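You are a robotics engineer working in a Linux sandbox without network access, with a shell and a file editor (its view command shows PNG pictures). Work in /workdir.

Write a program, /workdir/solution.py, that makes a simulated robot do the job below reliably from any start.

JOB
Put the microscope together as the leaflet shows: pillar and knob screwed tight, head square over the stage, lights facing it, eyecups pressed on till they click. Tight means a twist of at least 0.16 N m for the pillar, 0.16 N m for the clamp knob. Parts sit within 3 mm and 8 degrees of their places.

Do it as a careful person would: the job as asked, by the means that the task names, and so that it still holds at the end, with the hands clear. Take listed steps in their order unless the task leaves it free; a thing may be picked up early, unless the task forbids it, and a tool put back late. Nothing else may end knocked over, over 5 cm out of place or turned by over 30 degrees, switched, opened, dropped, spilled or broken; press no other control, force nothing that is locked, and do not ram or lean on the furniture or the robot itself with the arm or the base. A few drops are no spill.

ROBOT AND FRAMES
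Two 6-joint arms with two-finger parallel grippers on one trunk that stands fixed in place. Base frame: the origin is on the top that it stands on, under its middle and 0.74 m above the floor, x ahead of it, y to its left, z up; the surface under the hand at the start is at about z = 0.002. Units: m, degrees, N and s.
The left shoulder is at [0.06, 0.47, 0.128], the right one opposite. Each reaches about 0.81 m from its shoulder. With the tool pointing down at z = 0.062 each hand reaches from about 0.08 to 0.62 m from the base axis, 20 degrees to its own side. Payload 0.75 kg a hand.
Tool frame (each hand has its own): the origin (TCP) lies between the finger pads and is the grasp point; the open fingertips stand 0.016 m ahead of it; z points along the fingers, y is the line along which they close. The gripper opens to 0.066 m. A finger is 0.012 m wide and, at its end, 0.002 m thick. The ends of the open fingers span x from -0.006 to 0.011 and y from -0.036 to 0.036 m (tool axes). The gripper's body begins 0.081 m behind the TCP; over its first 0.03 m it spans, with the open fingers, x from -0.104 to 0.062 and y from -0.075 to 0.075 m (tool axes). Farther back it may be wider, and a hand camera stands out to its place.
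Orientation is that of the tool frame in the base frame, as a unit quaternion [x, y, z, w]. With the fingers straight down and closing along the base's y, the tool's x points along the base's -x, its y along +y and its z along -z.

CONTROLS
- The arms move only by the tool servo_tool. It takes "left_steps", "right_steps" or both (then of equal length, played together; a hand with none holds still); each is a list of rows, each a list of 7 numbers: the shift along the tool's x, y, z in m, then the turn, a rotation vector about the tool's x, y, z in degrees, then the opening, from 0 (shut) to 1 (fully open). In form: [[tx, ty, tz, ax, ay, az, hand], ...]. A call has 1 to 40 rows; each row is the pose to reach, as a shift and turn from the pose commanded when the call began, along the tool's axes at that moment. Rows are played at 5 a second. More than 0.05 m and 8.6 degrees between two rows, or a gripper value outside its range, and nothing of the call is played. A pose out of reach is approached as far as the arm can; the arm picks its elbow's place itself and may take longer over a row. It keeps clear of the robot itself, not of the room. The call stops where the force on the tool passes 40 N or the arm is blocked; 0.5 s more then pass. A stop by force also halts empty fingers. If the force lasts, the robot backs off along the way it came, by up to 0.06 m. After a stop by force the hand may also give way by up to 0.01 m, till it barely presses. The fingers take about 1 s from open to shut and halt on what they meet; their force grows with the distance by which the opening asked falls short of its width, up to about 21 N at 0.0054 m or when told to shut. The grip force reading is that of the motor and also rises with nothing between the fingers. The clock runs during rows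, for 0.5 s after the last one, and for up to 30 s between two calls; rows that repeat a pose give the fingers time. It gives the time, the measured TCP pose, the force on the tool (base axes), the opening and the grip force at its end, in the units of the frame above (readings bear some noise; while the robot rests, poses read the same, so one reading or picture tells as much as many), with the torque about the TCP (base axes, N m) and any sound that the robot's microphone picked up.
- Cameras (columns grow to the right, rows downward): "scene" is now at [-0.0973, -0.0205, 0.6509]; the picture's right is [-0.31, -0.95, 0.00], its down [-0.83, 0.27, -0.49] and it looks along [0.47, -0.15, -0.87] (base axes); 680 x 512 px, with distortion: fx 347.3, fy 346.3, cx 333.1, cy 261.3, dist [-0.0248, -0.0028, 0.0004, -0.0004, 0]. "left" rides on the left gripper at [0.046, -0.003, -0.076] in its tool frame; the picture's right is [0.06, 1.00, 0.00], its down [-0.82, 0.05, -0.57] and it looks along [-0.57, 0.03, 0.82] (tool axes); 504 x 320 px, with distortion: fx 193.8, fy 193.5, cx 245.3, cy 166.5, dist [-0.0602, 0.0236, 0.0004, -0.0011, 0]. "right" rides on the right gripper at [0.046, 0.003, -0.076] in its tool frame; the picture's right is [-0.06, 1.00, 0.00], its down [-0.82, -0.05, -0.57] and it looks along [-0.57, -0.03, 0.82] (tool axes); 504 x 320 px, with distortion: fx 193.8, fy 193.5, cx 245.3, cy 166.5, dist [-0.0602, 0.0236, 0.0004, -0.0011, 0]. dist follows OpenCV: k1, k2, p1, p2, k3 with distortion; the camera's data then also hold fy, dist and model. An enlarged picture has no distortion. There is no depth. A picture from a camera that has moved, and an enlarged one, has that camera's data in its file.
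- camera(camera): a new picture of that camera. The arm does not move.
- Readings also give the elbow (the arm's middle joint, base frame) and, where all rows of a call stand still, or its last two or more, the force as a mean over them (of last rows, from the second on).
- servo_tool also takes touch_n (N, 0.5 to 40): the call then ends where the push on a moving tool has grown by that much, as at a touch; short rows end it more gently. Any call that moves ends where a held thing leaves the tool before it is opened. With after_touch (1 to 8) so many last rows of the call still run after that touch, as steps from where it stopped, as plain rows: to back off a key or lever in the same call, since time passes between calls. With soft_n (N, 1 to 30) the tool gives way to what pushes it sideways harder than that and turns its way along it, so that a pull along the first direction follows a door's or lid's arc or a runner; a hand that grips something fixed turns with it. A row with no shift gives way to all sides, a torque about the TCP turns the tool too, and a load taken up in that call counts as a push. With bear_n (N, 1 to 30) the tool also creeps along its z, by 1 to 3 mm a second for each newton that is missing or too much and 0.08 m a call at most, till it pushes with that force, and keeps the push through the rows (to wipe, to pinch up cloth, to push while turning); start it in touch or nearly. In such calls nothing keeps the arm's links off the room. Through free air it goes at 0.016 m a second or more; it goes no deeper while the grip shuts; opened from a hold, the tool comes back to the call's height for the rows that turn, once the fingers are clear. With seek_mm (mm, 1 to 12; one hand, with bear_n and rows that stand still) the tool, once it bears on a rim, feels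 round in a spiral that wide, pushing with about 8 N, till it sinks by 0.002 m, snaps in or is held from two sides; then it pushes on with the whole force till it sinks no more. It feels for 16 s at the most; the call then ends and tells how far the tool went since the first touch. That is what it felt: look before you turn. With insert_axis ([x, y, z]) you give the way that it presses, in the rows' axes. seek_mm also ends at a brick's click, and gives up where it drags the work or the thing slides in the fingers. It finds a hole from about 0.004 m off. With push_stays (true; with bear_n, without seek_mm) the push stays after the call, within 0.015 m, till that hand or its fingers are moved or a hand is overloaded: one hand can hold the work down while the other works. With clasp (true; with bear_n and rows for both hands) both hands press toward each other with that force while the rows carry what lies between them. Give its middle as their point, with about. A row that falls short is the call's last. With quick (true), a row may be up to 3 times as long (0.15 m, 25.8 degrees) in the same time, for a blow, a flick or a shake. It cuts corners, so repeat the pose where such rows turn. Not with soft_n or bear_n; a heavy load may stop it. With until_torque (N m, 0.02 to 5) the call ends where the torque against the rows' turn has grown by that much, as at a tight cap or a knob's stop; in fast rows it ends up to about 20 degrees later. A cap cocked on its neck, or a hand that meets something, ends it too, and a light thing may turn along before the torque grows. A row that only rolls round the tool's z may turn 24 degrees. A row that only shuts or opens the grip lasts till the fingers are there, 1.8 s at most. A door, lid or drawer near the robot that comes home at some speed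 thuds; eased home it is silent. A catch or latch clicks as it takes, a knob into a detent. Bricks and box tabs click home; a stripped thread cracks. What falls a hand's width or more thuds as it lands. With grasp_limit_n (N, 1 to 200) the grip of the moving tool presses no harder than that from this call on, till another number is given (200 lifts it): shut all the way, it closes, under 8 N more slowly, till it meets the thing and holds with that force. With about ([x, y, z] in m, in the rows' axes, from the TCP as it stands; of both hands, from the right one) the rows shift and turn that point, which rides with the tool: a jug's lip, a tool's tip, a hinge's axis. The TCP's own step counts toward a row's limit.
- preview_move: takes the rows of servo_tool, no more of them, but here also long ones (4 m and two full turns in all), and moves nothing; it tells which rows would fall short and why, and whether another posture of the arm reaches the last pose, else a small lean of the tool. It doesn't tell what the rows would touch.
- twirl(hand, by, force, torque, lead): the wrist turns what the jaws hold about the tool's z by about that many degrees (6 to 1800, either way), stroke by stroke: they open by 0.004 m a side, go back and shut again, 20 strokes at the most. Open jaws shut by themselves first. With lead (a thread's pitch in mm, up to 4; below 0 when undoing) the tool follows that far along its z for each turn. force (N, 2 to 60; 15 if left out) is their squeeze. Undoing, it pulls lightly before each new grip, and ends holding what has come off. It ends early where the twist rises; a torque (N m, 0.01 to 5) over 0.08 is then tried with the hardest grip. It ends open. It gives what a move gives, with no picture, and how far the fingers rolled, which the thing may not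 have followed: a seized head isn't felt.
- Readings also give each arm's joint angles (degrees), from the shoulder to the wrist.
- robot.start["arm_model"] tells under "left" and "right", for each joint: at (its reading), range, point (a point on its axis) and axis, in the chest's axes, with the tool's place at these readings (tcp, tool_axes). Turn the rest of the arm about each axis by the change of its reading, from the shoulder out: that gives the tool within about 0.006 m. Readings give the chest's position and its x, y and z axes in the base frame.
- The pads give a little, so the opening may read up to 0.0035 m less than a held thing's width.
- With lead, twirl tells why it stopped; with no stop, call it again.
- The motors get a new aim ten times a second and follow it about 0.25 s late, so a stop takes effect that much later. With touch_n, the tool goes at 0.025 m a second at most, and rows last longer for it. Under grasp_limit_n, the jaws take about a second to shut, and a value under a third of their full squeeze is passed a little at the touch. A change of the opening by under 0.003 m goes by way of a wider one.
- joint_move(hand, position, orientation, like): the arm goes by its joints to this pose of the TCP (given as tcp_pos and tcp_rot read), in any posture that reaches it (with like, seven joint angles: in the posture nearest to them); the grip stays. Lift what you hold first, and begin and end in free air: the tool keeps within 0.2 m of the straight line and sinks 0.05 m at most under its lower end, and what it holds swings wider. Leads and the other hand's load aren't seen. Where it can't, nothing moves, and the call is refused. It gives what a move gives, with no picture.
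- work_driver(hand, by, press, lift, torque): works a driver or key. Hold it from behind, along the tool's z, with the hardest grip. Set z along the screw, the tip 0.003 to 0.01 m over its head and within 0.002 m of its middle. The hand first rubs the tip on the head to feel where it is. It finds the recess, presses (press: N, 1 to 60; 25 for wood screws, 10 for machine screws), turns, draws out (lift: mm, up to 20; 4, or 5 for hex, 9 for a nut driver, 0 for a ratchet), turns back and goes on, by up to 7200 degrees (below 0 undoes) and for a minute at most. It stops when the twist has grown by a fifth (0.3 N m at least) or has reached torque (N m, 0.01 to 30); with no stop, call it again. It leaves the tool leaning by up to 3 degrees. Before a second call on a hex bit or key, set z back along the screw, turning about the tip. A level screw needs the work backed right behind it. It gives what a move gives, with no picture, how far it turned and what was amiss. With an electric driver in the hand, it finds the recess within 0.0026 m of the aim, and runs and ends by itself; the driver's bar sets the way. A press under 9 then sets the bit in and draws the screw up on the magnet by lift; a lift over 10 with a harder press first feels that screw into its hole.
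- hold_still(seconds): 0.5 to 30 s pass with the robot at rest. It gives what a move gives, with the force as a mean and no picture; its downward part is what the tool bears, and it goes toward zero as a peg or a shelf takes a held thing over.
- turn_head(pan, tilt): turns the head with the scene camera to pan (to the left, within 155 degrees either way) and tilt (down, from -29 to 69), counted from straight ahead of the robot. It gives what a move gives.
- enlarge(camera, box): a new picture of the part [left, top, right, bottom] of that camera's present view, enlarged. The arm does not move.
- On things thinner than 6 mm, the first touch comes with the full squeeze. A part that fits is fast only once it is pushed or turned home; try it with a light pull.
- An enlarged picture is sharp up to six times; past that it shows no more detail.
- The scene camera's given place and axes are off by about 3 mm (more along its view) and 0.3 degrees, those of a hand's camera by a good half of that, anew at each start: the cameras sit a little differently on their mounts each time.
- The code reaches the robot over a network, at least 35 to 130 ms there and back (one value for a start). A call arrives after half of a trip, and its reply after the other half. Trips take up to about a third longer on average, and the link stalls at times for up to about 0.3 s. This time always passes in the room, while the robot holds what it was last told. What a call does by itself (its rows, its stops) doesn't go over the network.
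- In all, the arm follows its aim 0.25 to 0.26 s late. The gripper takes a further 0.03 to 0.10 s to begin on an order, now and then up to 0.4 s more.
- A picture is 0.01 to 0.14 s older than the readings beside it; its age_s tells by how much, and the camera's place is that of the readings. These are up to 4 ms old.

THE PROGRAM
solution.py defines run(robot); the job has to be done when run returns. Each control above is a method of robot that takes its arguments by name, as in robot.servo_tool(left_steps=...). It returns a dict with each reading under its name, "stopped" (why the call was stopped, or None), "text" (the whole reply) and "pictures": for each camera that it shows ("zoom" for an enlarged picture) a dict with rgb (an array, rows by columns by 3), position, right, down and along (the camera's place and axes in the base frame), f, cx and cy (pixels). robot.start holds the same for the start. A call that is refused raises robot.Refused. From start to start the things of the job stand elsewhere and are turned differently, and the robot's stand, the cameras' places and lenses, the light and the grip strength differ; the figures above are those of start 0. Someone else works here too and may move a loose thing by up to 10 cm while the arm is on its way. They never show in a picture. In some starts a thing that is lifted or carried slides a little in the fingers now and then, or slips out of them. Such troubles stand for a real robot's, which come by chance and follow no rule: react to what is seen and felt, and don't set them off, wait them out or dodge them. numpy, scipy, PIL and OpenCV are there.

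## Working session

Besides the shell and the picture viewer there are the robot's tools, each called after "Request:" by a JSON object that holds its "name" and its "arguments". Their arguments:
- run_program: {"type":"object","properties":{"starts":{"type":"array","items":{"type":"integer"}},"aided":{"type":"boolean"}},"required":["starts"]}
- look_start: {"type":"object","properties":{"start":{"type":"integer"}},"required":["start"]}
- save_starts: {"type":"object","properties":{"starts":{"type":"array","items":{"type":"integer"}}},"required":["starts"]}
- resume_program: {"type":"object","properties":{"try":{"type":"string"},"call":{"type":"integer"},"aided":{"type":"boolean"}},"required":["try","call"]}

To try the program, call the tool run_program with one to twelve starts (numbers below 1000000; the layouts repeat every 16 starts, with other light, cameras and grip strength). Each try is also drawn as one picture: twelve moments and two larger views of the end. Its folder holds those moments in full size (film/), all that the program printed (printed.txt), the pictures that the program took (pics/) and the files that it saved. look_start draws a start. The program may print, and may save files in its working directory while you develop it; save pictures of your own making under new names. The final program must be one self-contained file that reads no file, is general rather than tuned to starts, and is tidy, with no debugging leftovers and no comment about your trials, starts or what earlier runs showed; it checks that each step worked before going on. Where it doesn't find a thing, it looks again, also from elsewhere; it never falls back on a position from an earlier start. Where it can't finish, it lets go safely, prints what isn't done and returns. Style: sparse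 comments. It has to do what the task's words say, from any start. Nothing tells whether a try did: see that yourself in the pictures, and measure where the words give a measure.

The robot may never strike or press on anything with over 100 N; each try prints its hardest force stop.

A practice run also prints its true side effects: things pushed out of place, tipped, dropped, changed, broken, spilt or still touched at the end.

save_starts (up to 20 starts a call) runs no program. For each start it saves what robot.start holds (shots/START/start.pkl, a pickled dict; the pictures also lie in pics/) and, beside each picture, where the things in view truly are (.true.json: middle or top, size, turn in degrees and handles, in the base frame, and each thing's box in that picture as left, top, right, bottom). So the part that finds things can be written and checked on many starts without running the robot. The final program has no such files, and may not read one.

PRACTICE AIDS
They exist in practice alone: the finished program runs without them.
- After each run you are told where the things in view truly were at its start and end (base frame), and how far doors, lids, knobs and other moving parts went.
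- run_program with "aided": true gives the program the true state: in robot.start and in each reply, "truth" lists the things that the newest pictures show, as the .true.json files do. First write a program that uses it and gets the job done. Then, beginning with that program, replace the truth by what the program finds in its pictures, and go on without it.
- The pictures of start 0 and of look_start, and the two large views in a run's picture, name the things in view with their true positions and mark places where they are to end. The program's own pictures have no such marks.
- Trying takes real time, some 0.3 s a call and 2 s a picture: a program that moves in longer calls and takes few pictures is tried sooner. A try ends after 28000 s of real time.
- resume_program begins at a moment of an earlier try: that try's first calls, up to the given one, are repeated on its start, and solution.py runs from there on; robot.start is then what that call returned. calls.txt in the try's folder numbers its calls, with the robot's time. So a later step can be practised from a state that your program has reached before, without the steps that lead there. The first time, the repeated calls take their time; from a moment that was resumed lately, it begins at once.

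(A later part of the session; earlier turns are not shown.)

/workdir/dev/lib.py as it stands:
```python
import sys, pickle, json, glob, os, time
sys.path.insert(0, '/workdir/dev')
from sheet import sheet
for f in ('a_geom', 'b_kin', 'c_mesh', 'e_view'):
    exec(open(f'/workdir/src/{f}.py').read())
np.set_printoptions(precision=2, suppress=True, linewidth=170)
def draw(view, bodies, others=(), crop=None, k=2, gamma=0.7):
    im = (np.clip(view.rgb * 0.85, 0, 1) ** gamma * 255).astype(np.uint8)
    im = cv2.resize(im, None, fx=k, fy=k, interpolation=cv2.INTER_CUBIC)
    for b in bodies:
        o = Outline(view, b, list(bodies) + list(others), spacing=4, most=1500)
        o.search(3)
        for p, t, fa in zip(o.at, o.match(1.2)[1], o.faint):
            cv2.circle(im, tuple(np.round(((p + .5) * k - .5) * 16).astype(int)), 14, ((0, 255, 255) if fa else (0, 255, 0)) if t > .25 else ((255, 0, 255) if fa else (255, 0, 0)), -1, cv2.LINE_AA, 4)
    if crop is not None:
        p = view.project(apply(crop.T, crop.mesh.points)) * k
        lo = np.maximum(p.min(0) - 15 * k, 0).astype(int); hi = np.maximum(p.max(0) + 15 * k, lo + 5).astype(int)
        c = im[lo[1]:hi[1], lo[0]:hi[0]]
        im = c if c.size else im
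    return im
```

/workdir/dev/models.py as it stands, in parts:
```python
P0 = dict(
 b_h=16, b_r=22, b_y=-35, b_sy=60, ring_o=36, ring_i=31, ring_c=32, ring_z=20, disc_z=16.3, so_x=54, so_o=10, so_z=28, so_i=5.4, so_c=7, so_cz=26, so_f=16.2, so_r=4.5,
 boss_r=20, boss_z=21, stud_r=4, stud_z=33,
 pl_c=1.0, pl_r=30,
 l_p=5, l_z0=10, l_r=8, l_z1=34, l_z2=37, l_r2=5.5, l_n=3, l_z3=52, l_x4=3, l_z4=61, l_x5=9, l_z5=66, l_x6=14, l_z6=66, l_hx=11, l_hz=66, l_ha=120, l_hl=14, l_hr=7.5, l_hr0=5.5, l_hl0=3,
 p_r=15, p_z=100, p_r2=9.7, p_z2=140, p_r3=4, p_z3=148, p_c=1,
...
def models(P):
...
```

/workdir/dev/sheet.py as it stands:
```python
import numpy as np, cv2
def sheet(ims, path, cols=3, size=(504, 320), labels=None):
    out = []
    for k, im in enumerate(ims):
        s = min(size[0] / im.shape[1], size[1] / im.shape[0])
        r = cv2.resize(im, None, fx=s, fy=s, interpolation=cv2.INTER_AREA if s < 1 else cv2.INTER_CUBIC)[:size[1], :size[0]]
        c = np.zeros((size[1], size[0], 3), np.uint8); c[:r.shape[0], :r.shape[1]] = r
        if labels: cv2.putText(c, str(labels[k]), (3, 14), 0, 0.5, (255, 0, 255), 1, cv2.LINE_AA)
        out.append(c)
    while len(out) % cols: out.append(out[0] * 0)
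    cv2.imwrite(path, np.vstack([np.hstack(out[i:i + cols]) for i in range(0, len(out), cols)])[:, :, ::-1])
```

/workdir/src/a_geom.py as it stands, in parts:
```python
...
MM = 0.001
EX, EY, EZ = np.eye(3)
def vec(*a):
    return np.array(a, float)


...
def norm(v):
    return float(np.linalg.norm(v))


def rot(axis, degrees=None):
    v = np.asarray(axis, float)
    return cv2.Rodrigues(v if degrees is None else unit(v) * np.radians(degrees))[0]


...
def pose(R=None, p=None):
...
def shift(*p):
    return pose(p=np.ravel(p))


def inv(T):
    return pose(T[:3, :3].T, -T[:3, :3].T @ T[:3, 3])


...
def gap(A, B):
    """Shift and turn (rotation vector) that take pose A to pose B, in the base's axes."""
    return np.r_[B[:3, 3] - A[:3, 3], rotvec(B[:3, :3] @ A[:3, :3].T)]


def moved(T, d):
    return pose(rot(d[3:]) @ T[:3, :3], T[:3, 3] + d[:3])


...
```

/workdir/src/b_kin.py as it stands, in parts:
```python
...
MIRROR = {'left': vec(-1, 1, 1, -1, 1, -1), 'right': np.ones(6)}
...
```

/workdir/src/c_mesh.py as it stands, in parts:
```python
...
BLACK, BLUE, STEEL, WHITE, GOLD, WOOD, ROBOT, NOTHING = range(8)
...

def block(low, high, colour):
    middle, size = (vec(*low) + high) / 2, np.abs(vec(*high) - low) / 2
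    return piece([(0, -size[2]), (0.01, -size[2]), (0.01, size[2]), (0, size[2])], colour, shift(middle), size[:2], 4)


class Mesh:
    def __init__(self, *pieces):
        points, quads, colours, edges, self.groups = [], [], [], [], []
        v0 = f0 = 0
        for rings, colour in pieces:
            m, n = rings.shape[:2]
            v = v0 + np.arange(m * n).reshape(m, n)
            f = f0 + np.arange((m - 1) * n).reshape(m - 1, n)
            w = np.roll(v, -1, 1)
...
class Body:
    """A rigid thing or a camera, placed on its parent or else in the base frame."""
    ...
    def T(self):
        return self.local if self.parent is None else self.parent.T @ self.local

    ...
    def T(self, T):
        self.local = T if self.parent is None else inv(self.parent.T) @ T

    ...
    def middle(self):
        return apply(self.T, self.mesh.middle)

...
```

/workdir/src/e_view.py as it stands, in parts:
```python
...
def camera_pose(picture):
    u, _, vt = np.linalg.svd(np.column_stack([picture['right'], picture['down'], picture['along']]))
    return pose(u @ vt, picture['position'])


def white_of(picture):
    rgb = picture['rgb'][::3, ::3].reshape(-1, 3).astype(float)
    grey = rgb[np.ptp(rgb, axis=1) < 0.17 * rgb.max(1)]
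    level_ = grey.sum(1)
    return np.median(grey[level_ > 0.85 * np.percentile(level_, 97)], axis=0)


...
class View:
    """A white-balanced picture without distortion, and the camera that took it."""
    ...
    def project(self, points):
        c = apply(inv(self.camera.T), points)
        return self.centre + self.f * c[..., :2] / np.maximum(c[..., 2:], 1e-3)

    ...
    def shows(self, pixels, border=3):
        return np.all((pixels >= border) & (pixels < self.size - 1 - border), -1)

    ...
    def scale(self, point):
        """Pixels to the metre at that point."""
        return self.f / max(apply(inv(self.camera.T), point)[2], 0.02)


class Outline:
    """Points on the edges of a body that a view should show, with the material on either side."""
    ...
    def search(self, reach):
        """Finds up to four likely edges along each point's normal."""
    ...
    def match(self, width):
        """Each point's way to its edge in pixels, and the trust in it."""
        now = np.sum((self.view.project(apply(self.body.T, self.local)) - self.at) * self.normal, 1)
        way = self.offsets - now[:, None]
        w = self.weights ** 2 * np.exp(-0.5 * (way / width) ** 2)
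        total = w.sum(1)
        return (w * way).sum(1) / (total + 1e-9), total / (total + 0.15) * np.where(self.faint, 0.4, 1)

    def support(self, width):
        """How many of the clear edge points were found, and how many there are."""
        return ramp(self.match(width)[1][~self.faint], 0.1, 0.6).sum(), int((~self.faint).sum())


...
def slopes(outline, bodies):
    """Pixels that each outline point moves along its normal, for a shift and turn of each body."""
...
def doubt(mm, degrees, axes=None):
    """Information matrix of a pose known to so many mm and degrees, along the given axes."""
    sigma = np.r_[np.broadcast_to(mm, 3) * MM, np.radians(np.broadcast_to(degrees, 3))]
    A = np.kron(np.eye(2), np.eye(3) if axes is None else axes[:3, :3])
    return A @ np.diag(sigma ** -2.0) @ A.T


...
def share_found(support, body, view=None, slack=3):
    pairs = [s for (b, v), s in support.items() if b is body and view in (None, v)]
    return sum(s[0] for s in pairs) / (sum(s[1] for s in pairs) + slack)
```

```bash
cd /workdir
python3 - <<'EOF'
s=open('/workdir/src/c_mesh.py').read()
s=s.replace('''class Mesh:''','''def loft(sections, colour):
    """A solid through rectangles (z, x0, x1, y0, y1) in mm, given from the lowest up."""
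    rings = np.array([[(x1, y1, z), (x0, y1, z), (x0, y0, z), (x1, y0, z)] for z, x0, x1, y0, y1 in sections], float)
    caps = [np.tile(rings[k].mean(0), (1, 4, 1)) for k in (0, -1)]
    return np.concatenate([caps[0], rings, caps[1]]) * MM, [colour] * (len(sections) + 1)


class Mesh:''')
a=s.index('def block'); b=s.index('def loft')
s=s[:a]+s[b:]
s=s.replace('''class Mesh:''','''def block(low, high, colour):
    return loft([(z, low[0], high[0], low[1], high[1]) for z in (low[2], high[2])], colour)


class Mesh:''')
open('/workdir/src/c_mesh.py','w').write(s)
EOF
cat >> dev/models.py <<'EOF'
FINGER = [(-81, -25, 22, 5.7, 21.5), (-61, -25, 23, 5.7, 21.5), (-54, -26, 29, 5, 21), (-47, -24, 27, 4.4, 19), (-41, -22, 20.5, 3.8, 17), (16.3, -2.5, 7.7, 0, 2.6)]
FING = [Mesh(loft(FINGER, ROBOT)), Mesh(loft([(z, a, b, -d, -c) for z, a, b, c, d in FINGER], ROBOT))]
KIND={'microscope base':'base','gooseneck light':'light','stage plate':'plate','focus bracket':'bracket','microscope head':'head','eyepiece':'eyepiece','pillar':'pillar','clamp knob':'knob','eyecup':'eyecup'}
EOF
cat > dev/ba_init.py <<'EOF'
exec(open('/workdir/dev/lib.py').read()); exec(open('/workdir/dev/models.py').read())
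P0.update(k_sy=95, k_rz=22, e_z0=18, c_R=18, c_i=13.2, c_I=15, h_z1=80, h_z2=83, h_y=26, h_x=47)
M=models(P0)
sets=[]
for d in sorted(glob.glob('/workdir/runs/00[456]_*/data.pkl')):
    D=pickle.load(open(d,'rb'))
    if 'log' in D: sc=D['log'][0]['pics'][0]; pics=D['log'][0]['pics'][1:]; hands=D['log'][1:]
    else: sc=D['scene']; pics=D['tiles']; hands=[]
    w=white_of(sc); cam=Body(None,camera_pose(sc)); views=[View(p,cam,w) for p in pics]
    truth=[t for t in D['truth'] if t['name'] in KIND]
    B=[]
    for t in truth:
        k=KIND[t['name']]; R=rot(EZ,t['yaw']); c=vec(*t['centre'])
        if t['tilt']==0: c[2]=t['foot_top_z'][0]+M[k].middle[2]
        b=Body(M[k],pose(R,c-R@M[k].middle),kind=k); b.t=t; B.append(b)
    up=[b for b in B if b.t['tilt']==0]
    prior={cam:cam.local}
    s=fit(views,up,{cam:doubt(4,0.4)},reaches=(12,8,4,2),priors=prior)
    def near(b): return [v for v in views if v.shows(v.project(b.middle),-30)][:3]
    for b in B:
        if b.t['tilt']==0: continue
        t=b.t; best=None
        Rs=[rot(EZ,t['yaw'])] if t['tilt']<20 else [rot(EZ,t['yaw']+a)@rot(EY,t['tilt'])@rot(EZ,u) for a in (0,90,180,270) for u in ((0,45,90,135,225,270,315) if b.kind=='light' else (0,))]
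        for R in Rs:
            b.local=pose(R,t['centre']-R@b.mesh.middle)
            s=fit(near(b)[:1],[b],{b:doubt(3,10)},others=up,reaches=(4,2.5,1.2))
            sc_=share_found(s,b)-norm(b.middle-t['centre'])*20
            if best is None or sc_>best[0]: best=(sc_,b.local)
        b.local=best[1]
        if b.kind=='light': print('   light',round(best[0],2),t['yaw'],t['tilt'],'axis',b.T[:3,2],'x',b.T[:3,0],'z0',round(b.T[2,3]*1000,1))
    H=[]
    for e in hands:
        side=e['cam']; r=e['read']; T=pose(Rotation.from_quat(r[side+'_tcp_rot']).as_matrix(),r[side+'_tcp_pos'])
        hand=Body(None,T); hc=Body(None,inv(T)@camera_pose(e['pics'][0]),hand)
        fing=[Body(FING[0],shift(0,.033,0),hand),Body(FING[1],shift(0,-.033,0),hand)]
        wh=white_of([x for x in hands if x['cam']==side][-2]['pics'][0]); vs=[View(p,hc,wh) for p in e['pics']]
        best=None
        for a in (-4,0,4):
            for c in (-4,0,4):
                hand.local=T@shift(0,0,-.05)@pose(rot(EX,a)@rot(EY,c))@shift(0,0,.05)
                s=fit(vs[:1],B,{hand:doubt(6,4)},fing,reaches=(14,8,4),most=120)
                sc_=sum(x[0] for x in s.values())/(sum(x[1] for x in s.values())+1)
                if best is None or sc_>best[0]: best=(sc_,hand.local)
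        hand.local=best[1]
        s=fit(vs,B,{hand:doubt(6,4)},fing,reaches=(3,2))
        q=np.delete(r[side+'_joint angles'],2)*MIRROR[side]
        g=gap(T,hand.T)
        print(side,round(best[0],2),q,g[:3]*1000,np.degrees(g[3:]))
        H.append(dict(side=side,read=T,q=q,T=hand.T,cam=hc.local,pics=e['pics'],white=wh,score=best[0]))
    g=gap(prior[cam],cam.T)
    print(d,g[:3]*1000,np.degrees(g[3:]))
    sets.append(dict(file=d,cam=cam.T,cam0=prior[cam],white=w,bodies=[(b.kind,b.T,b.t) for b in B],hands=[{k:v for k,v in h.items() if k!='pics'} for h in H]))
pickle.dump((P0,sets),open('/workdir/dev/ba.pkl','wb'))
EOF
time python3 dev/ba_init.py
```

```text
   light 0.66 39.0 92 axis [ 0.58 -0.81 -0.11] x [0.81 0.59 0.01] z0 13.4
   light 0.83 171.0 90 axis [0.14 0.99 0.04] x [-0.84  0.14 -0.52] z0 19.9
right 0.79 [ 27.4 -22.  118.1   0.   84.9  -2.3] [-1.47  5.8  -0.75] [2.77 0.64 1.2 ]
right 0.88 [ 38.3  -9.5 107.2   0.   83.4 158. ] [-1.87  3.55 -0.09] [2.51 1.   0.93]
right 0.82 [-17.3 -46.5 139.4  32.5  75.2 -72.2] [2.04 3.02 6.29] [ 1.29 -2.34  0.44]
right 0.86 [ 54.3  36.1  43.4   0.1 102.   -5.9] [-4.2   2.66  0.31] [2.24 1.37 1.29]
right 0.82 [  -0.8   23.1   80.4   16.8  108.4 -149.6] [0.67 0.78 1.35] [ 3.54 -1.47 -0.04]
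left 0.76 [-58.2  20.4  69.1  -0.2  92.2   2.1] [4.74 9.79 3.89] [ 4.38  2.1  -1.91]
left 0.82 [-33.9  -8.7 132.2 -48.   38.5  80. ] [0.88 1.81 0.47] [ 0.85  2.05 -3.68]
left 0.85 [-72.7   8.7 101.8 -15.3  22.3  19.3] [  7.18  10.9  -12.17] [ 3.75  0.17 -2.33]
right 0.85 [ 48.2   1.   95.6   0.   85.  -86.2] [-3.26  2.69  0.34] [2.57 1.82 1.02]
right 0.9 [  34.8    8.2   67.2   -0.1  106.1 -100. ] [ 0.16 -0.67 -2.36] [3.28 1.43 1.89]
right 0.93 [48.   1.9 94.8  0.1 84.9  3. ] [-4.35  3.78  0.2 ] [2.79 1.3  0.94]
right 0.89 [ 34.6   8.3  67.    0.1 106.2 -10.1] [-3.18  1.69 -0.59] [3.19 0.6  1.95]
right 0.85 [48.2  1.7 95.   0.  84.6 62.9] [-3.49  4.82  0.49] [2.51 1.28 1.01]
right 0.88 [ 34.7   8.2  67.3   0.  105.8  49.8] [-0.83  0.36 -2.76] [3.46 0.7  1.96]
right 0.85 [ 48.2   1.7  94.9   0.   84.8 143.1] [-1.06  5.24 -1.24] [1.91 1.76 0.87]
right 0.9 [ 34.8   8.2  67.1   0.  106.1 129.7] [ 4.3  -1.77 -3.25] [3.52 1.72 1.72]
right 0.85 [ 72.  -17.1 115.5 -29.2  74.8  78.5] [-7.23  0.63 -4.2 ] [1.01 2.15 1.02]
right 0.86 [ 83.  -19.6 112.7 -29.8  85.3 -95. ] [-6.77 -0.14 -2.71] [-0.02  2.89  1.18]
right 0.9 [ 10.3 -13.3 112.2  29.6  78.4 -85.3] [2.17 0.83 1.32] [ 3.36 -1.07  0.42]
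right 0.87 [  0.3 -14.2 107.7  29.8  88.3  88.8] [3.33 3.74 3.81] [ 2.19 -1.76  0.45]
left 0.87 [-66.5  25.9  60.3  -1.5  70.8 -56.2] [ 7.96 11.   -5.21] [ 4.97  1.29 -2.07]
left 0.87 [-66.5  26.   60.2  -1.5  70.5   3.5] [ 8.61  9.52 -5.12] [ 5.07  0.91 -2.13]
left 0.81 [-66.5  26.   60.2  -1.5  70.4  63.5] [ 8.05  9.76 -5.6 ] [ 4.7   0.7  -2.18]
left 0.82 [-66.5  26.   60.2  -1.4  70.1 153.4] [ 7.21 10.25 -6.54] [ 4.35  1.13 -2.21]
/workdir/runs/004_start0/data.pkl [ 1.1  -2.75  0.5 ] [ 0.18 -0.11 -0.04]
   light 0.82 -58.0 85 axis [0.85 0.53 0.07] x [ 0.5  -0.75 -0.44] z0 8.8
   light 0.83 -14.0 90 axis [ 0.26  0.96 -0.04] x [ 0.94 -0.26 -0.21] z0 9.1
right 0.78 [ 27.4 -22.1 118.4  -0.1  84.6  -2.6] [0.49 1.9  2.28] [-1.08  0.81  1.59]
right 0.67 [ 37.8  -9.6 107.3   0.1  83.3 157.8] [ 2.09 -2.24  4.65] [0.23 0.94 1.47]
right 0.77 [-17.8 -46.4 139.4  33.   75.5 -73. ] [-0.12  1.36  5.25] [-0.93 -0.18  1.69]
right 0.91 [ 54.4  35.8  44.    0.  101.6  -5.8] [-0.45 -2.48  0.64] [-0.6   0.47  1.61]
right 0.85 [  -0.7   23.2   80.3   16.7  108.5 -149.4] [ 3.22 -0.63  3.2 ] [0.71 0.27 1.57]
left 0.94 [-58.3  20.3  69.2  -0.   91.8   1.9] [ 2.79  2.74 -0.16] [ 0.64  0.67 -0.56]
left 0.88 [-33.7  -8.8 132.2 -47.9  38.6  80.2] [2.58 0.06 2.22] [-0.03  0.16 -0.58]
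left 0.91 [-73.    8.8 101.5 -13.7  22.5  17.4] [ 4.4   4.02 -4.78] [-0.09 -0.06 -0.15]
right 0.8 [ 48.1   0.9  95.6   0.   84.9 -86.1] [-0.12  1.59  2.3 ] [-1.66  0.84  1.25]
right 0.82 [  34.8    8.3   67.    -0.1  106.1 -100.3] [0.8  2.56 1.71] [-1.05  0.82  1.74]
right 0.78 [48.2  1.9 95.  -0.1 84.7  3.2] [ 0.06 -2.73 -0.22] [-0.05  0.53  1.66]
right 0.83 [ 34.7   8.   67.4  -0.1 105.8 -10.3] [-1.15 -5.78 -1.94] [0.76 0.42 1.76]
right 0.78 [47.9  1.9 94.9  0.2 84.7 62.6] [ 0.55 -1.01  1.87] [-0.6   0.62  1.5 ]
right 0.76 [ 34.8   8.3  67.    0.  106.1  49.7] [-1.1  -2.09  1.64] [-0.02  0.38  1.63]
right 0.72 [ 48.1   1.8  94.9   0.1  84.7 143.2] [ 5.13  0.88 -0.48] [-1.33  1.77  1.36]
right 0.69 [ 34.7   8.2  67.1   0.  106.  129.9] [ 3.71  2.95 -0.95] [-1.13  1.35  1.78]
right 0.84 [ 71.9 -16.7 115.3 -29.1  74.8  78.4] [ 0.36 -2.89  0.05] [-1.49  0.38  1.16]
right 0.82 [ 83.  -19.4 112.6 -29.7  85.4 -94.9] [ 2.61 -3.96  1.76] [-1.53  1.06  1.14]
right 0.81 [ 10.5 -13.5 112.4  29.5  78.2 -85.3] [-1.38 -1.77 -0.84] [ 0.42 -0.63  1.62]
right 0.69 [  0.2 -14.  107.9  29.8  88.3  88.3] [ 1.8  -1.21  1.17] [ 0.21 -0.12  1.83]
left 0.81 [-66.6  25.6  60.8  -1.5  70.3 -55.9] [ 2.5   6.87 -3.43] [ 0.65  0.12 -0.5 ]
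left 0.92 [-66.6  25.8  60.4  -1.4  70.6   3.4] [ 2.56  4.27 -3.68] [ 0.32 -0.29 -0.49]
left 0.85 [-66.6  25.9  60.3  -1.5  70.3  63.6] [ 1.72  3.03 -2.49] [ 0.01  0.46 -0.42]
left 0.85 [-66.6  25.9  60.3  -1.5  70.4 153.7] [ 2.88  3.25 -3.63] [ 0.52  1.99 -0.81]
/workdir/runs/004_start9/data.pkl [1.93 0.06 1.27] [0.13 0.51 0.16]
   light 0.71 39.0 92 axis [ 0.63 -0.78 -0.05] x [ 0.78  0.63 -0.03] z0 11.2
   light 0.68 171.0 90 axis [ 0.25  0.97 -0.09] x [-0.64  0.09 -0.77] z0 19.7
/workdir/runs/005_start0/data.pkl [ 4.38 -1.84  3.6 ] [ 0.1   0.25 -0.05]
   light 0.89 50.0 72 axis [0.63 0.72 0.27] x [ 0.22  0.17 -0.96] z0 7.0
   light 0.8 -2.0 90 axis [ 0.06  1.   -0.04] x [ 0.97 -0.07 -0.22] z0 9.5
/workdir/runs/005_start2/data.pkl [-3.19  0.69  1.1 ] [-0.05 -0.02 -0.04]
   light 0.82 122.0 63 axis [-0.49  0.72  0.5 ] x [-0.28  0.41 -0.87] z0 4.4
   light 0.8 76.0 90 axis [ 0.96 -0.28 -0.03] x [ 0.26  0.92 -0.28] z0 24.3
/workdir/runs/005_start5/data.pkl [ 4.   -4.21 -0.64] [0.02 0.17 0.05]
   light 0.82 14.0 72 axis [0.93 0.24 0.27] x [ 0.27  0.03 -0.96] z0 7.0
   light 0.83 72.0 74 axis [0.26 0.94 0.22] x [ 0.13  0.19 -0.97] z0 6.0
/workdir/runs/006_start1/data.pkl [1.84 2.66 4.77] [0.14 0.58 0.1 ]
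   light 0.64 -106.0 90 axis [ 0.96 -0.27 -0.08] x [-0.12 -0.65  0.75] z0 9.1
   light 0.76 -120.0 72 axis [-0.51 -0.78  0.37] x [-0.2  -0.31 -0.93] z0 4.4
/workdir/runs/006_start10/data.pkl [4.31 0.13 6.33] [0.13 0.6  0.01]
   light 0.65 117.0 72 axis [-0.35  0.91  0.23] x [-0.91 -0.27 -0.3 ] z0 0.6
   light 0.76 113.0 90 axis [ 0.9   0.43 -0.03] x [-0.43  0.9  -0.09] z0 8.5
/workdir/runs/006_start11/data.pkl [ 4.22 -0.07  3.25] [ 0.48  0.11 -0.29]
   light 0.12 48.0 98 axis [ 0.63  0.78 -0.03] x [ 0.6  -0.5  -0.62] z0 21.6
   light 0.75 105.0 90 axis [ 0.97  0.22 -0.06] x [-0.22  0.84 -0.5 ] z0 16.8
/workdir/runs/006_start12/data.pkl [9.81 2.31 2.35] [-0.15  0.21 -0.6 ]
   light 0.68 -26.0 72 axis [ 0.87 -0.41  0.27] x [ 0.27 -0.07 -0.96] z0 6.8
   light 0.71 -30.0 70 axis [ 0.84 -0.47  0.28] x [ 0.27 -0.09 -0.96] z0 2.3
/workdir/runs/006_start13/data.pkl [-3.32 -2.88  0.42] [ 0.23 -0.15  0.25]
   light 0.69 -105.0 72 axis [-0.32 -0.88  0.34] x [-0.05 -0.35 -0.94] z0 5.5
   light 0.81 56.0 72 axis [0.54 0.79 0.28] x [ 0.21  0.2  -0.96] z0 6.6
/workdir/runs/006_start14/data.pkl [-0.15 -0.74 -5.42] [-0.06 -0.55 -0.31]
   light 0.84 22.0 72 axis [0.9  0.34 0.26] x [ 0.28 -0.01 -0.96] z0 6.6
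   light 0.83 -125.0 90 axis [-0.83  0.55 -0.03] x [-0.54 -0.83 -0.12] z0 7.2
/workdir/runs/006_start15/data.pkl [3.08 2.48 2.33] [ 0.03  0.28 -0.14]
   light 0.78 165.0 74 axis [-0.9   0.32  0.3 ] x [-0.27  0.15 -0.95] z0 6.2
   light 0.38 99.0 72 axis [ 0.13 -0.94  0.3 ] x [-0.74  0.11  0.66] z0 -8.4
/workdir/runs/006_start3/data.pkl [1.88 3.86 9.25] [-0.11  0.27  0.07]
   light 0.84 -17.0 90 axis [ 0.34  0.94 -0.07] x [ 0.93 -0.34 -0.11] z0 9.6
   light 0.72 -135.0 74 axis [-0.62 -0.72  0.31] x [-0.22 -0.22 -0.95] z0 3.6
/workdir/runs/006_start4/data.pkl [ 3.8   1.91 -2.  ] [ 0.09  0.11 -0.11]
   light 0.62 158.0 90 axis [ 0.4   0.92 -0.03] x [-0.31  0.11 -0.94] z0 31.1
   light 0.64 109.0 72 axis [-0.22  0.97  0.12] x [ 0.03  0.13 -0.99] z0 4.8
/workdir/runs/006_start6/data.pkl [-2.25  2.59 -2.86] [-0.03 -0.21 -0.12]
   light 0.7 177.0 90 axis [0.02 1.   0.06] x [-0.06  0.06 -1.  ] z0 20.1
   light 0.76 38.0 90 axis [-0.57  0.82 -0.1 ] x [ 0.82  0.55 -0.18] z0 8.8
/workdir/runs/006_start7/data.pkl [0.99 0.74 4.5 ] [0.   0.42 0.15]
   light 0.8 -88.0 72 axis [ 0.02 -0.97  0.26] x [-0.94  0.07  0.34] z0 -3.2
   light 0.82 165.0 72 axis [-0.92  0.25  0.31] x [-0.31  0.06 -0.95] z0 3.7
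/workdir/runs/006_start8/data.pkl [ 2.03 -1.81  1.65] [ 0.2  0.1 -0.1]
real	1m50.562s
user	1m47.284s
sys	0m2.935s
```

```bash
cd /workdir; cat > dev/ba.py <<'EOF'
exec(open('/workdir/dev/lib.py').read()); exec(open('/workdir/dev/models.py').read())
P,sets=pickle.load(open('/workdir/dev/ba.pkl','rb'))
for k in P0: P.setdefault(k,P0[k])
P={k:P[k] for k in P0}
P.update(eval(sys.argv[2]) if len(sys.argv)>2 else {})
names=list(P); NP=len(names)
def load(S,M):
    D=pickle.load(open(S['file'],'rb'))
    if 'log' in D: pics=D['log'][0]['pics'][1:]; hands=D['log'][1:]
    else: pics=[z for t,z in D['zooms']]+D['tiles']; hands=[]
    cam=Body(None,S['cam']); B=[Body(M[k],T,kind=k) for k,T,t in S['bodies']]
    for b,(k,T,t) in zip(B,S['bodies']): b.t=t
    views=[(View(p,cam,S['white']),[]) for p in pics]; HB=[]
    for e,h in zip(hands,S['hands']):
        hand=Body(None,h['T']); hc=Body(None,h['cam'],hand); HB.append(hand)
        fing=[Body(FING[0],shift(0,.033,0),hand),Body(FING[1],shift(0,-.033,0),hand)]
        views+=[(View(p,hc,h['white']),fing) for p in e['pics']]
    return cam,B,HB,views
if __name__=='__main__':
  for reach in eval(sys.argv[1]):
    M=models(P); dV={}
    for i,n in enumerate(names):
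        M2=models({**P,n:P[n]+0.01})
        for k in M:
            d=(M2[k].points-M[k].points)/0.01
            if np.abs(d).max()>1e-9: dV.setdefault(k,[]).append((i,d))
    HP=np.eye(NP)/0.7**2; rP=np.zeros(NP); back=[]; sup={}
    for S in sets:
        cam,B,HB,views=load(S,M); mov=[cam]+B+HB; n=6*len(mov)
        H=np.zeros((n+NP,)*2); r=np.zeros(n+NP)
        for k,b in enumerate(mov):
            s=slice(6*k,6*k+6); g=np.zeros(6)
            if b is cam: I=doubt(4,.4); g=gap(b.T,S['cam0'])
            elif b in HB: I=doubt(5,2)
            else:
                c=vec(*b.t['centre'])
                if b.t['tilt']==0:
                    c[2]=b.t['foot_top_z'][0]+b.mesh.middle[2]
                    R=rot(EZ,b.t['yaw']); g=gap(b.T,pose(R,c-R@b.mesh.middle)); I=doubt((.4,.4,.1),(.05,.05,.5))
                else: I=doubt(2,4)
            H[s,s]=I; r[s]=I@g
        for v,fing in views:
            for b in B:
                if not v.shows(v.project(b.middle),-100) or (b.middle-v.eye)@v.camera.T[:3,2]<.05: continue
                o=Outline(v,b,B+fing)
                if len(o.at)<10: continue
                sc=v.scale(b.middle)*MM; R_=max(reach*sc,3); o.search(R_); blur=max(.4*R_,.9)
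                f,c=o.support(max(1.2,.35*sc)); sup.setdefault(b.kind,[]).append(f/max(c,1))
                if f<.35*c: continue
                way,tr=o.match(blur); J,g=slopes(o,mov); JP=np.zeros((len(way),NP)); gl=g@b.T[:3,:3]
                for i,d in dV[b.kind]: JP[:,i]=np.sum(gl*(d[o.edges[:,0]]*(1-o.share)+d[o.edges[:,1]]*o.share),1)
                J=np.hstack([J,JP]); w=tr/(1+(.3*sc)**2)
                H+=J.T@(J*w[:,None]); r+=J.T@(w*way)
        A=np.linalg.inv(H[:n,:n]); HP+=H[n:,n:]-H[n:,:n]@A@H[:n,n:]; rP+=r[n:]-H[n:,:n]@A@r[:n]
        back.append((A@r[:n],A@H[:n,n:]))
    dP=np.linalg.solve(HP,rP)
    for S,(a,Bm) in zip(sets,back):
        d=(a-Bm@dP).reshape(-1,6); nb=len(S['bodies'])
        S['cam']=moved(S['cam'],d[0]); S['bodies']=[(k,moved(T,x),t) for (k,T,t),x in zip(S['bodies'],d[1:])]
        for h,x in zip(S['hands'],d[1+nb:]): h['T']=moved(h['T'],x)
    for n_,d in zip(names,dP): P[n_]+=float(d)
    print(reach,{k:round(float(np.median(v)),2) for k,v in sup.items()},flush=True)
  sd=np.sqrt(np.diag(np.linalg.inv(HP)))
  print(', '.join(f'{n}={P[n]:.2f}'+('?' if s>.15 else '') for n,s in zip(names,sd)))
  pickle.dump((P,sets),open('/workdir/dev/ba.pkl','wb'))
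EOF
cp dev/ba.pkl dev/ba0.pkl; time python3 dev/ba.py "(5,5,4,4,3,3,2,2,1.5,1.5,1,1)"
cat > dev/ba_show.py <<'EOF'
import sys; want=sys.argv[1].split(','); count=int(sys.argv[2]); sys.argv=sys.argv[:1]
__name__='x'; exec(open('/workdir/dev/ba.py').read())
M=models(P); C={k:[] for k in want}
for S in sets:
    if not S['hands']: continue
    cam,B,HB,views=load(S,M)
    for v,f in views:
        for b in B:
            if b.kind in want and v.shows(v.project(b.middle),40) and (b.middle-v.eye)@v.camera.T[:3,2]>.05:
                n=len(Outline(v,b,B+f,most=3000).at); C[b.kind].append((n,id(v.camera),draw(v,[b],B+f,crop=b)))
ims=[]
for k in want:
    seen=set()
    for n,c,im in sorted(C[k],key=lambda x:-x[0]):
        if c not in seen and len(seen)<count: seen.add(c); ims.append(im)
sheet(ims,'/tmp/a.png',4,(390,340))
EOF
python3 dev/ba_show.py bracket,head,light 4
```

```text
5 {'base': 0.92, 'light': 0.77, 'eyepiece': 0.88, 'pillar': 0.85, 'knob': 0.98, 'eyecup': 0.67, 'plate': 1.0, 'bracket': 0.68, 'head': 0.63}
5 {'base': 0.97, 'light': 0.87, 'eyepiece': 0.93, 'pillar': 0.91, 'knob': 1.0, 'eyecup': 0.62, 'plate': 1.0, 'bracket': 0.72, 'head': 0.9}
4 {'base': 0.97, 'light': 0.87, 'eyepiece': 0.92, 'pillar': 0.92, 'knob': 1.0, 'eyecup': 0.63, 'plate': 1.0, 'bracket': 0.73, 'head': 0.94}
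4 {'base': 0.97, 'light': 0.86, 'eyepiece': 0.92, 'pillar': 0.93, 'knob': 1.0, 'eyecup': 0.63, 'plate': 1.0, 'bracket': 0.74, 'head': 0.95}
3 {'base': 0.97, 'light': 0.87, 'eyepiece': 0.92, 'pillar': 0.93, 'knob': 1.0, 'eyecup': 0.66, 'plate': 1.0, 'bracket': 0.74, 'head': 0.94}
3 {'base': 0.97, 'light': 0.87, 'eyepiece': 0.92, 'pillar': 0.94, 'knob': 1.0, 'eyecup': 0.71, 'plate': 1.0, 'bracket': 0.75, 'head': 0.94}
2 {'base': 0.97, 'light': 0.87, 'eyepiece': 0.93, 'pillar': 0.94, 'knob': 1.0, 'eyecup': 0.73, 'plate': 1.0, 'bracket': 0.76, 'head': 0.94}
2 {'base': 0.97, 'light': 0.87, 'eyepiece': 0.92, 'pillar': 0.94, 'knob': 1.0, 'eyecup': 0.73, 'plate': 1.0, 'bracket': 0.77, 'head': 0.94}
1.5 {'base': 0.98, 'light': 0.88, 'eyepiece': 0.92, 'pillar': 0.94, 'knob': 1.0, 'eyecup': 0.72, 'plate': 1.0, 'bracket': 0.77, 'head': 0.94}
1.5 {'base': 0.97, 'light': 0.88, 'eyepiece': 0.93, 'pillar': 0.94, 'knob': 1.0, 'eyecup': 0.72, 'plate': 1.0, 'bracket': 0.77, 'head': 0.94}
1 {'base': 0.98, 'light': 0.88, 'eyepiece': 0.93, 'pillar': 0.95, 'knob': 1.0, 'eyecup': 0.72, 'plate': 1.0, 'bracket': 0.76, 'head': 0.94}
1 {'base': 0.98, 'light': 0.88, 'eyepiece': 0.93, 'pillar': 0.95, 'knob': 1.0, 'eyecup': 0.72, 'plate': 1.0, 'bracket': 0.65, 'head': 0.94}
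b_h=17.00, b_r=21.57, b_y=-35.12, b_sy=61.88, ring_o=36.29, ring_i=30.79, ring_c=30.36, ring_z=18.32, disc_z=17.49, so_x=54.09, so_o=9.89, so_z=28.44, so_i=5.38?, so_c=5.36, so_cz=26.55?, so_f=16.20?, so_r=5.48, boss_r=20.22, boss_z=19.98, stud_r=4.78, stud_z=29.86, pl_c=-0.13, pl_r=29.67, l_p=4.75, l_z0=9.96, l_r=7.76, l_z1=33.87, l_z2=36.73, l_r2=5.03, l_n=1.41, l_z3=54.00, l_x4=4.02, l_z4=61.87, l_x5=10.11, l_z5=65.55, l_x6=13.83?, l_z6=63.85?, l_hx=9.34, l_hz=64.75, l_ha=127.85?, l_hl=14.80, l_hr=6.86, l_hr0=4.37, l_hl0=4.18, p_r=14.95, p_z=95.32, p_r2=9.94, p_z2=138.22, p_r3=3.14, p_z3=147.91, p_c=0.54, k_sy=97.27, k_so=17.12, k_si=10.23, k_h=44.01, k_ro=27.41, k_ri=27.23, k_rz=26.89, k_bx=15.79, k_b0=28.59, k_b1=82.66, k_bz=43.08, k_ky=47.34, k_kz=23.33, k_kr=13.80, k_kx=28.50, h_r=24.35, h_z0=42.33, h_g0=10.54, h_g1=14.94, h_x=47.97, h_y=27.46, h_cr=15.91, h_z1=74.63, h_z2=79.71, h_c=5.04, h_tx=30.97, h_ty=0.01, h_tr=14.86, h_ti=10.77, h_tc=12.65, h_tcz=95.86?, e_r=11.35, e_z0=18.72, e_kr=14.69, e_z1=32.76, e_tr=12.88, e_tz=37.21, e_t2=11.85, e_lr=7.99, e_h=38.96, n_r=9.86, n_z=12.18, n_R=16.60, n_z1=21.75?, n_R1=16.60, c_r=16.56, c_z=5.02?, c_R=18.98, c_I=15.48, c_i=13.77, c_h=18.78
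real	3m19.578s
user	5m45.877s
sys	0m6.581s
```

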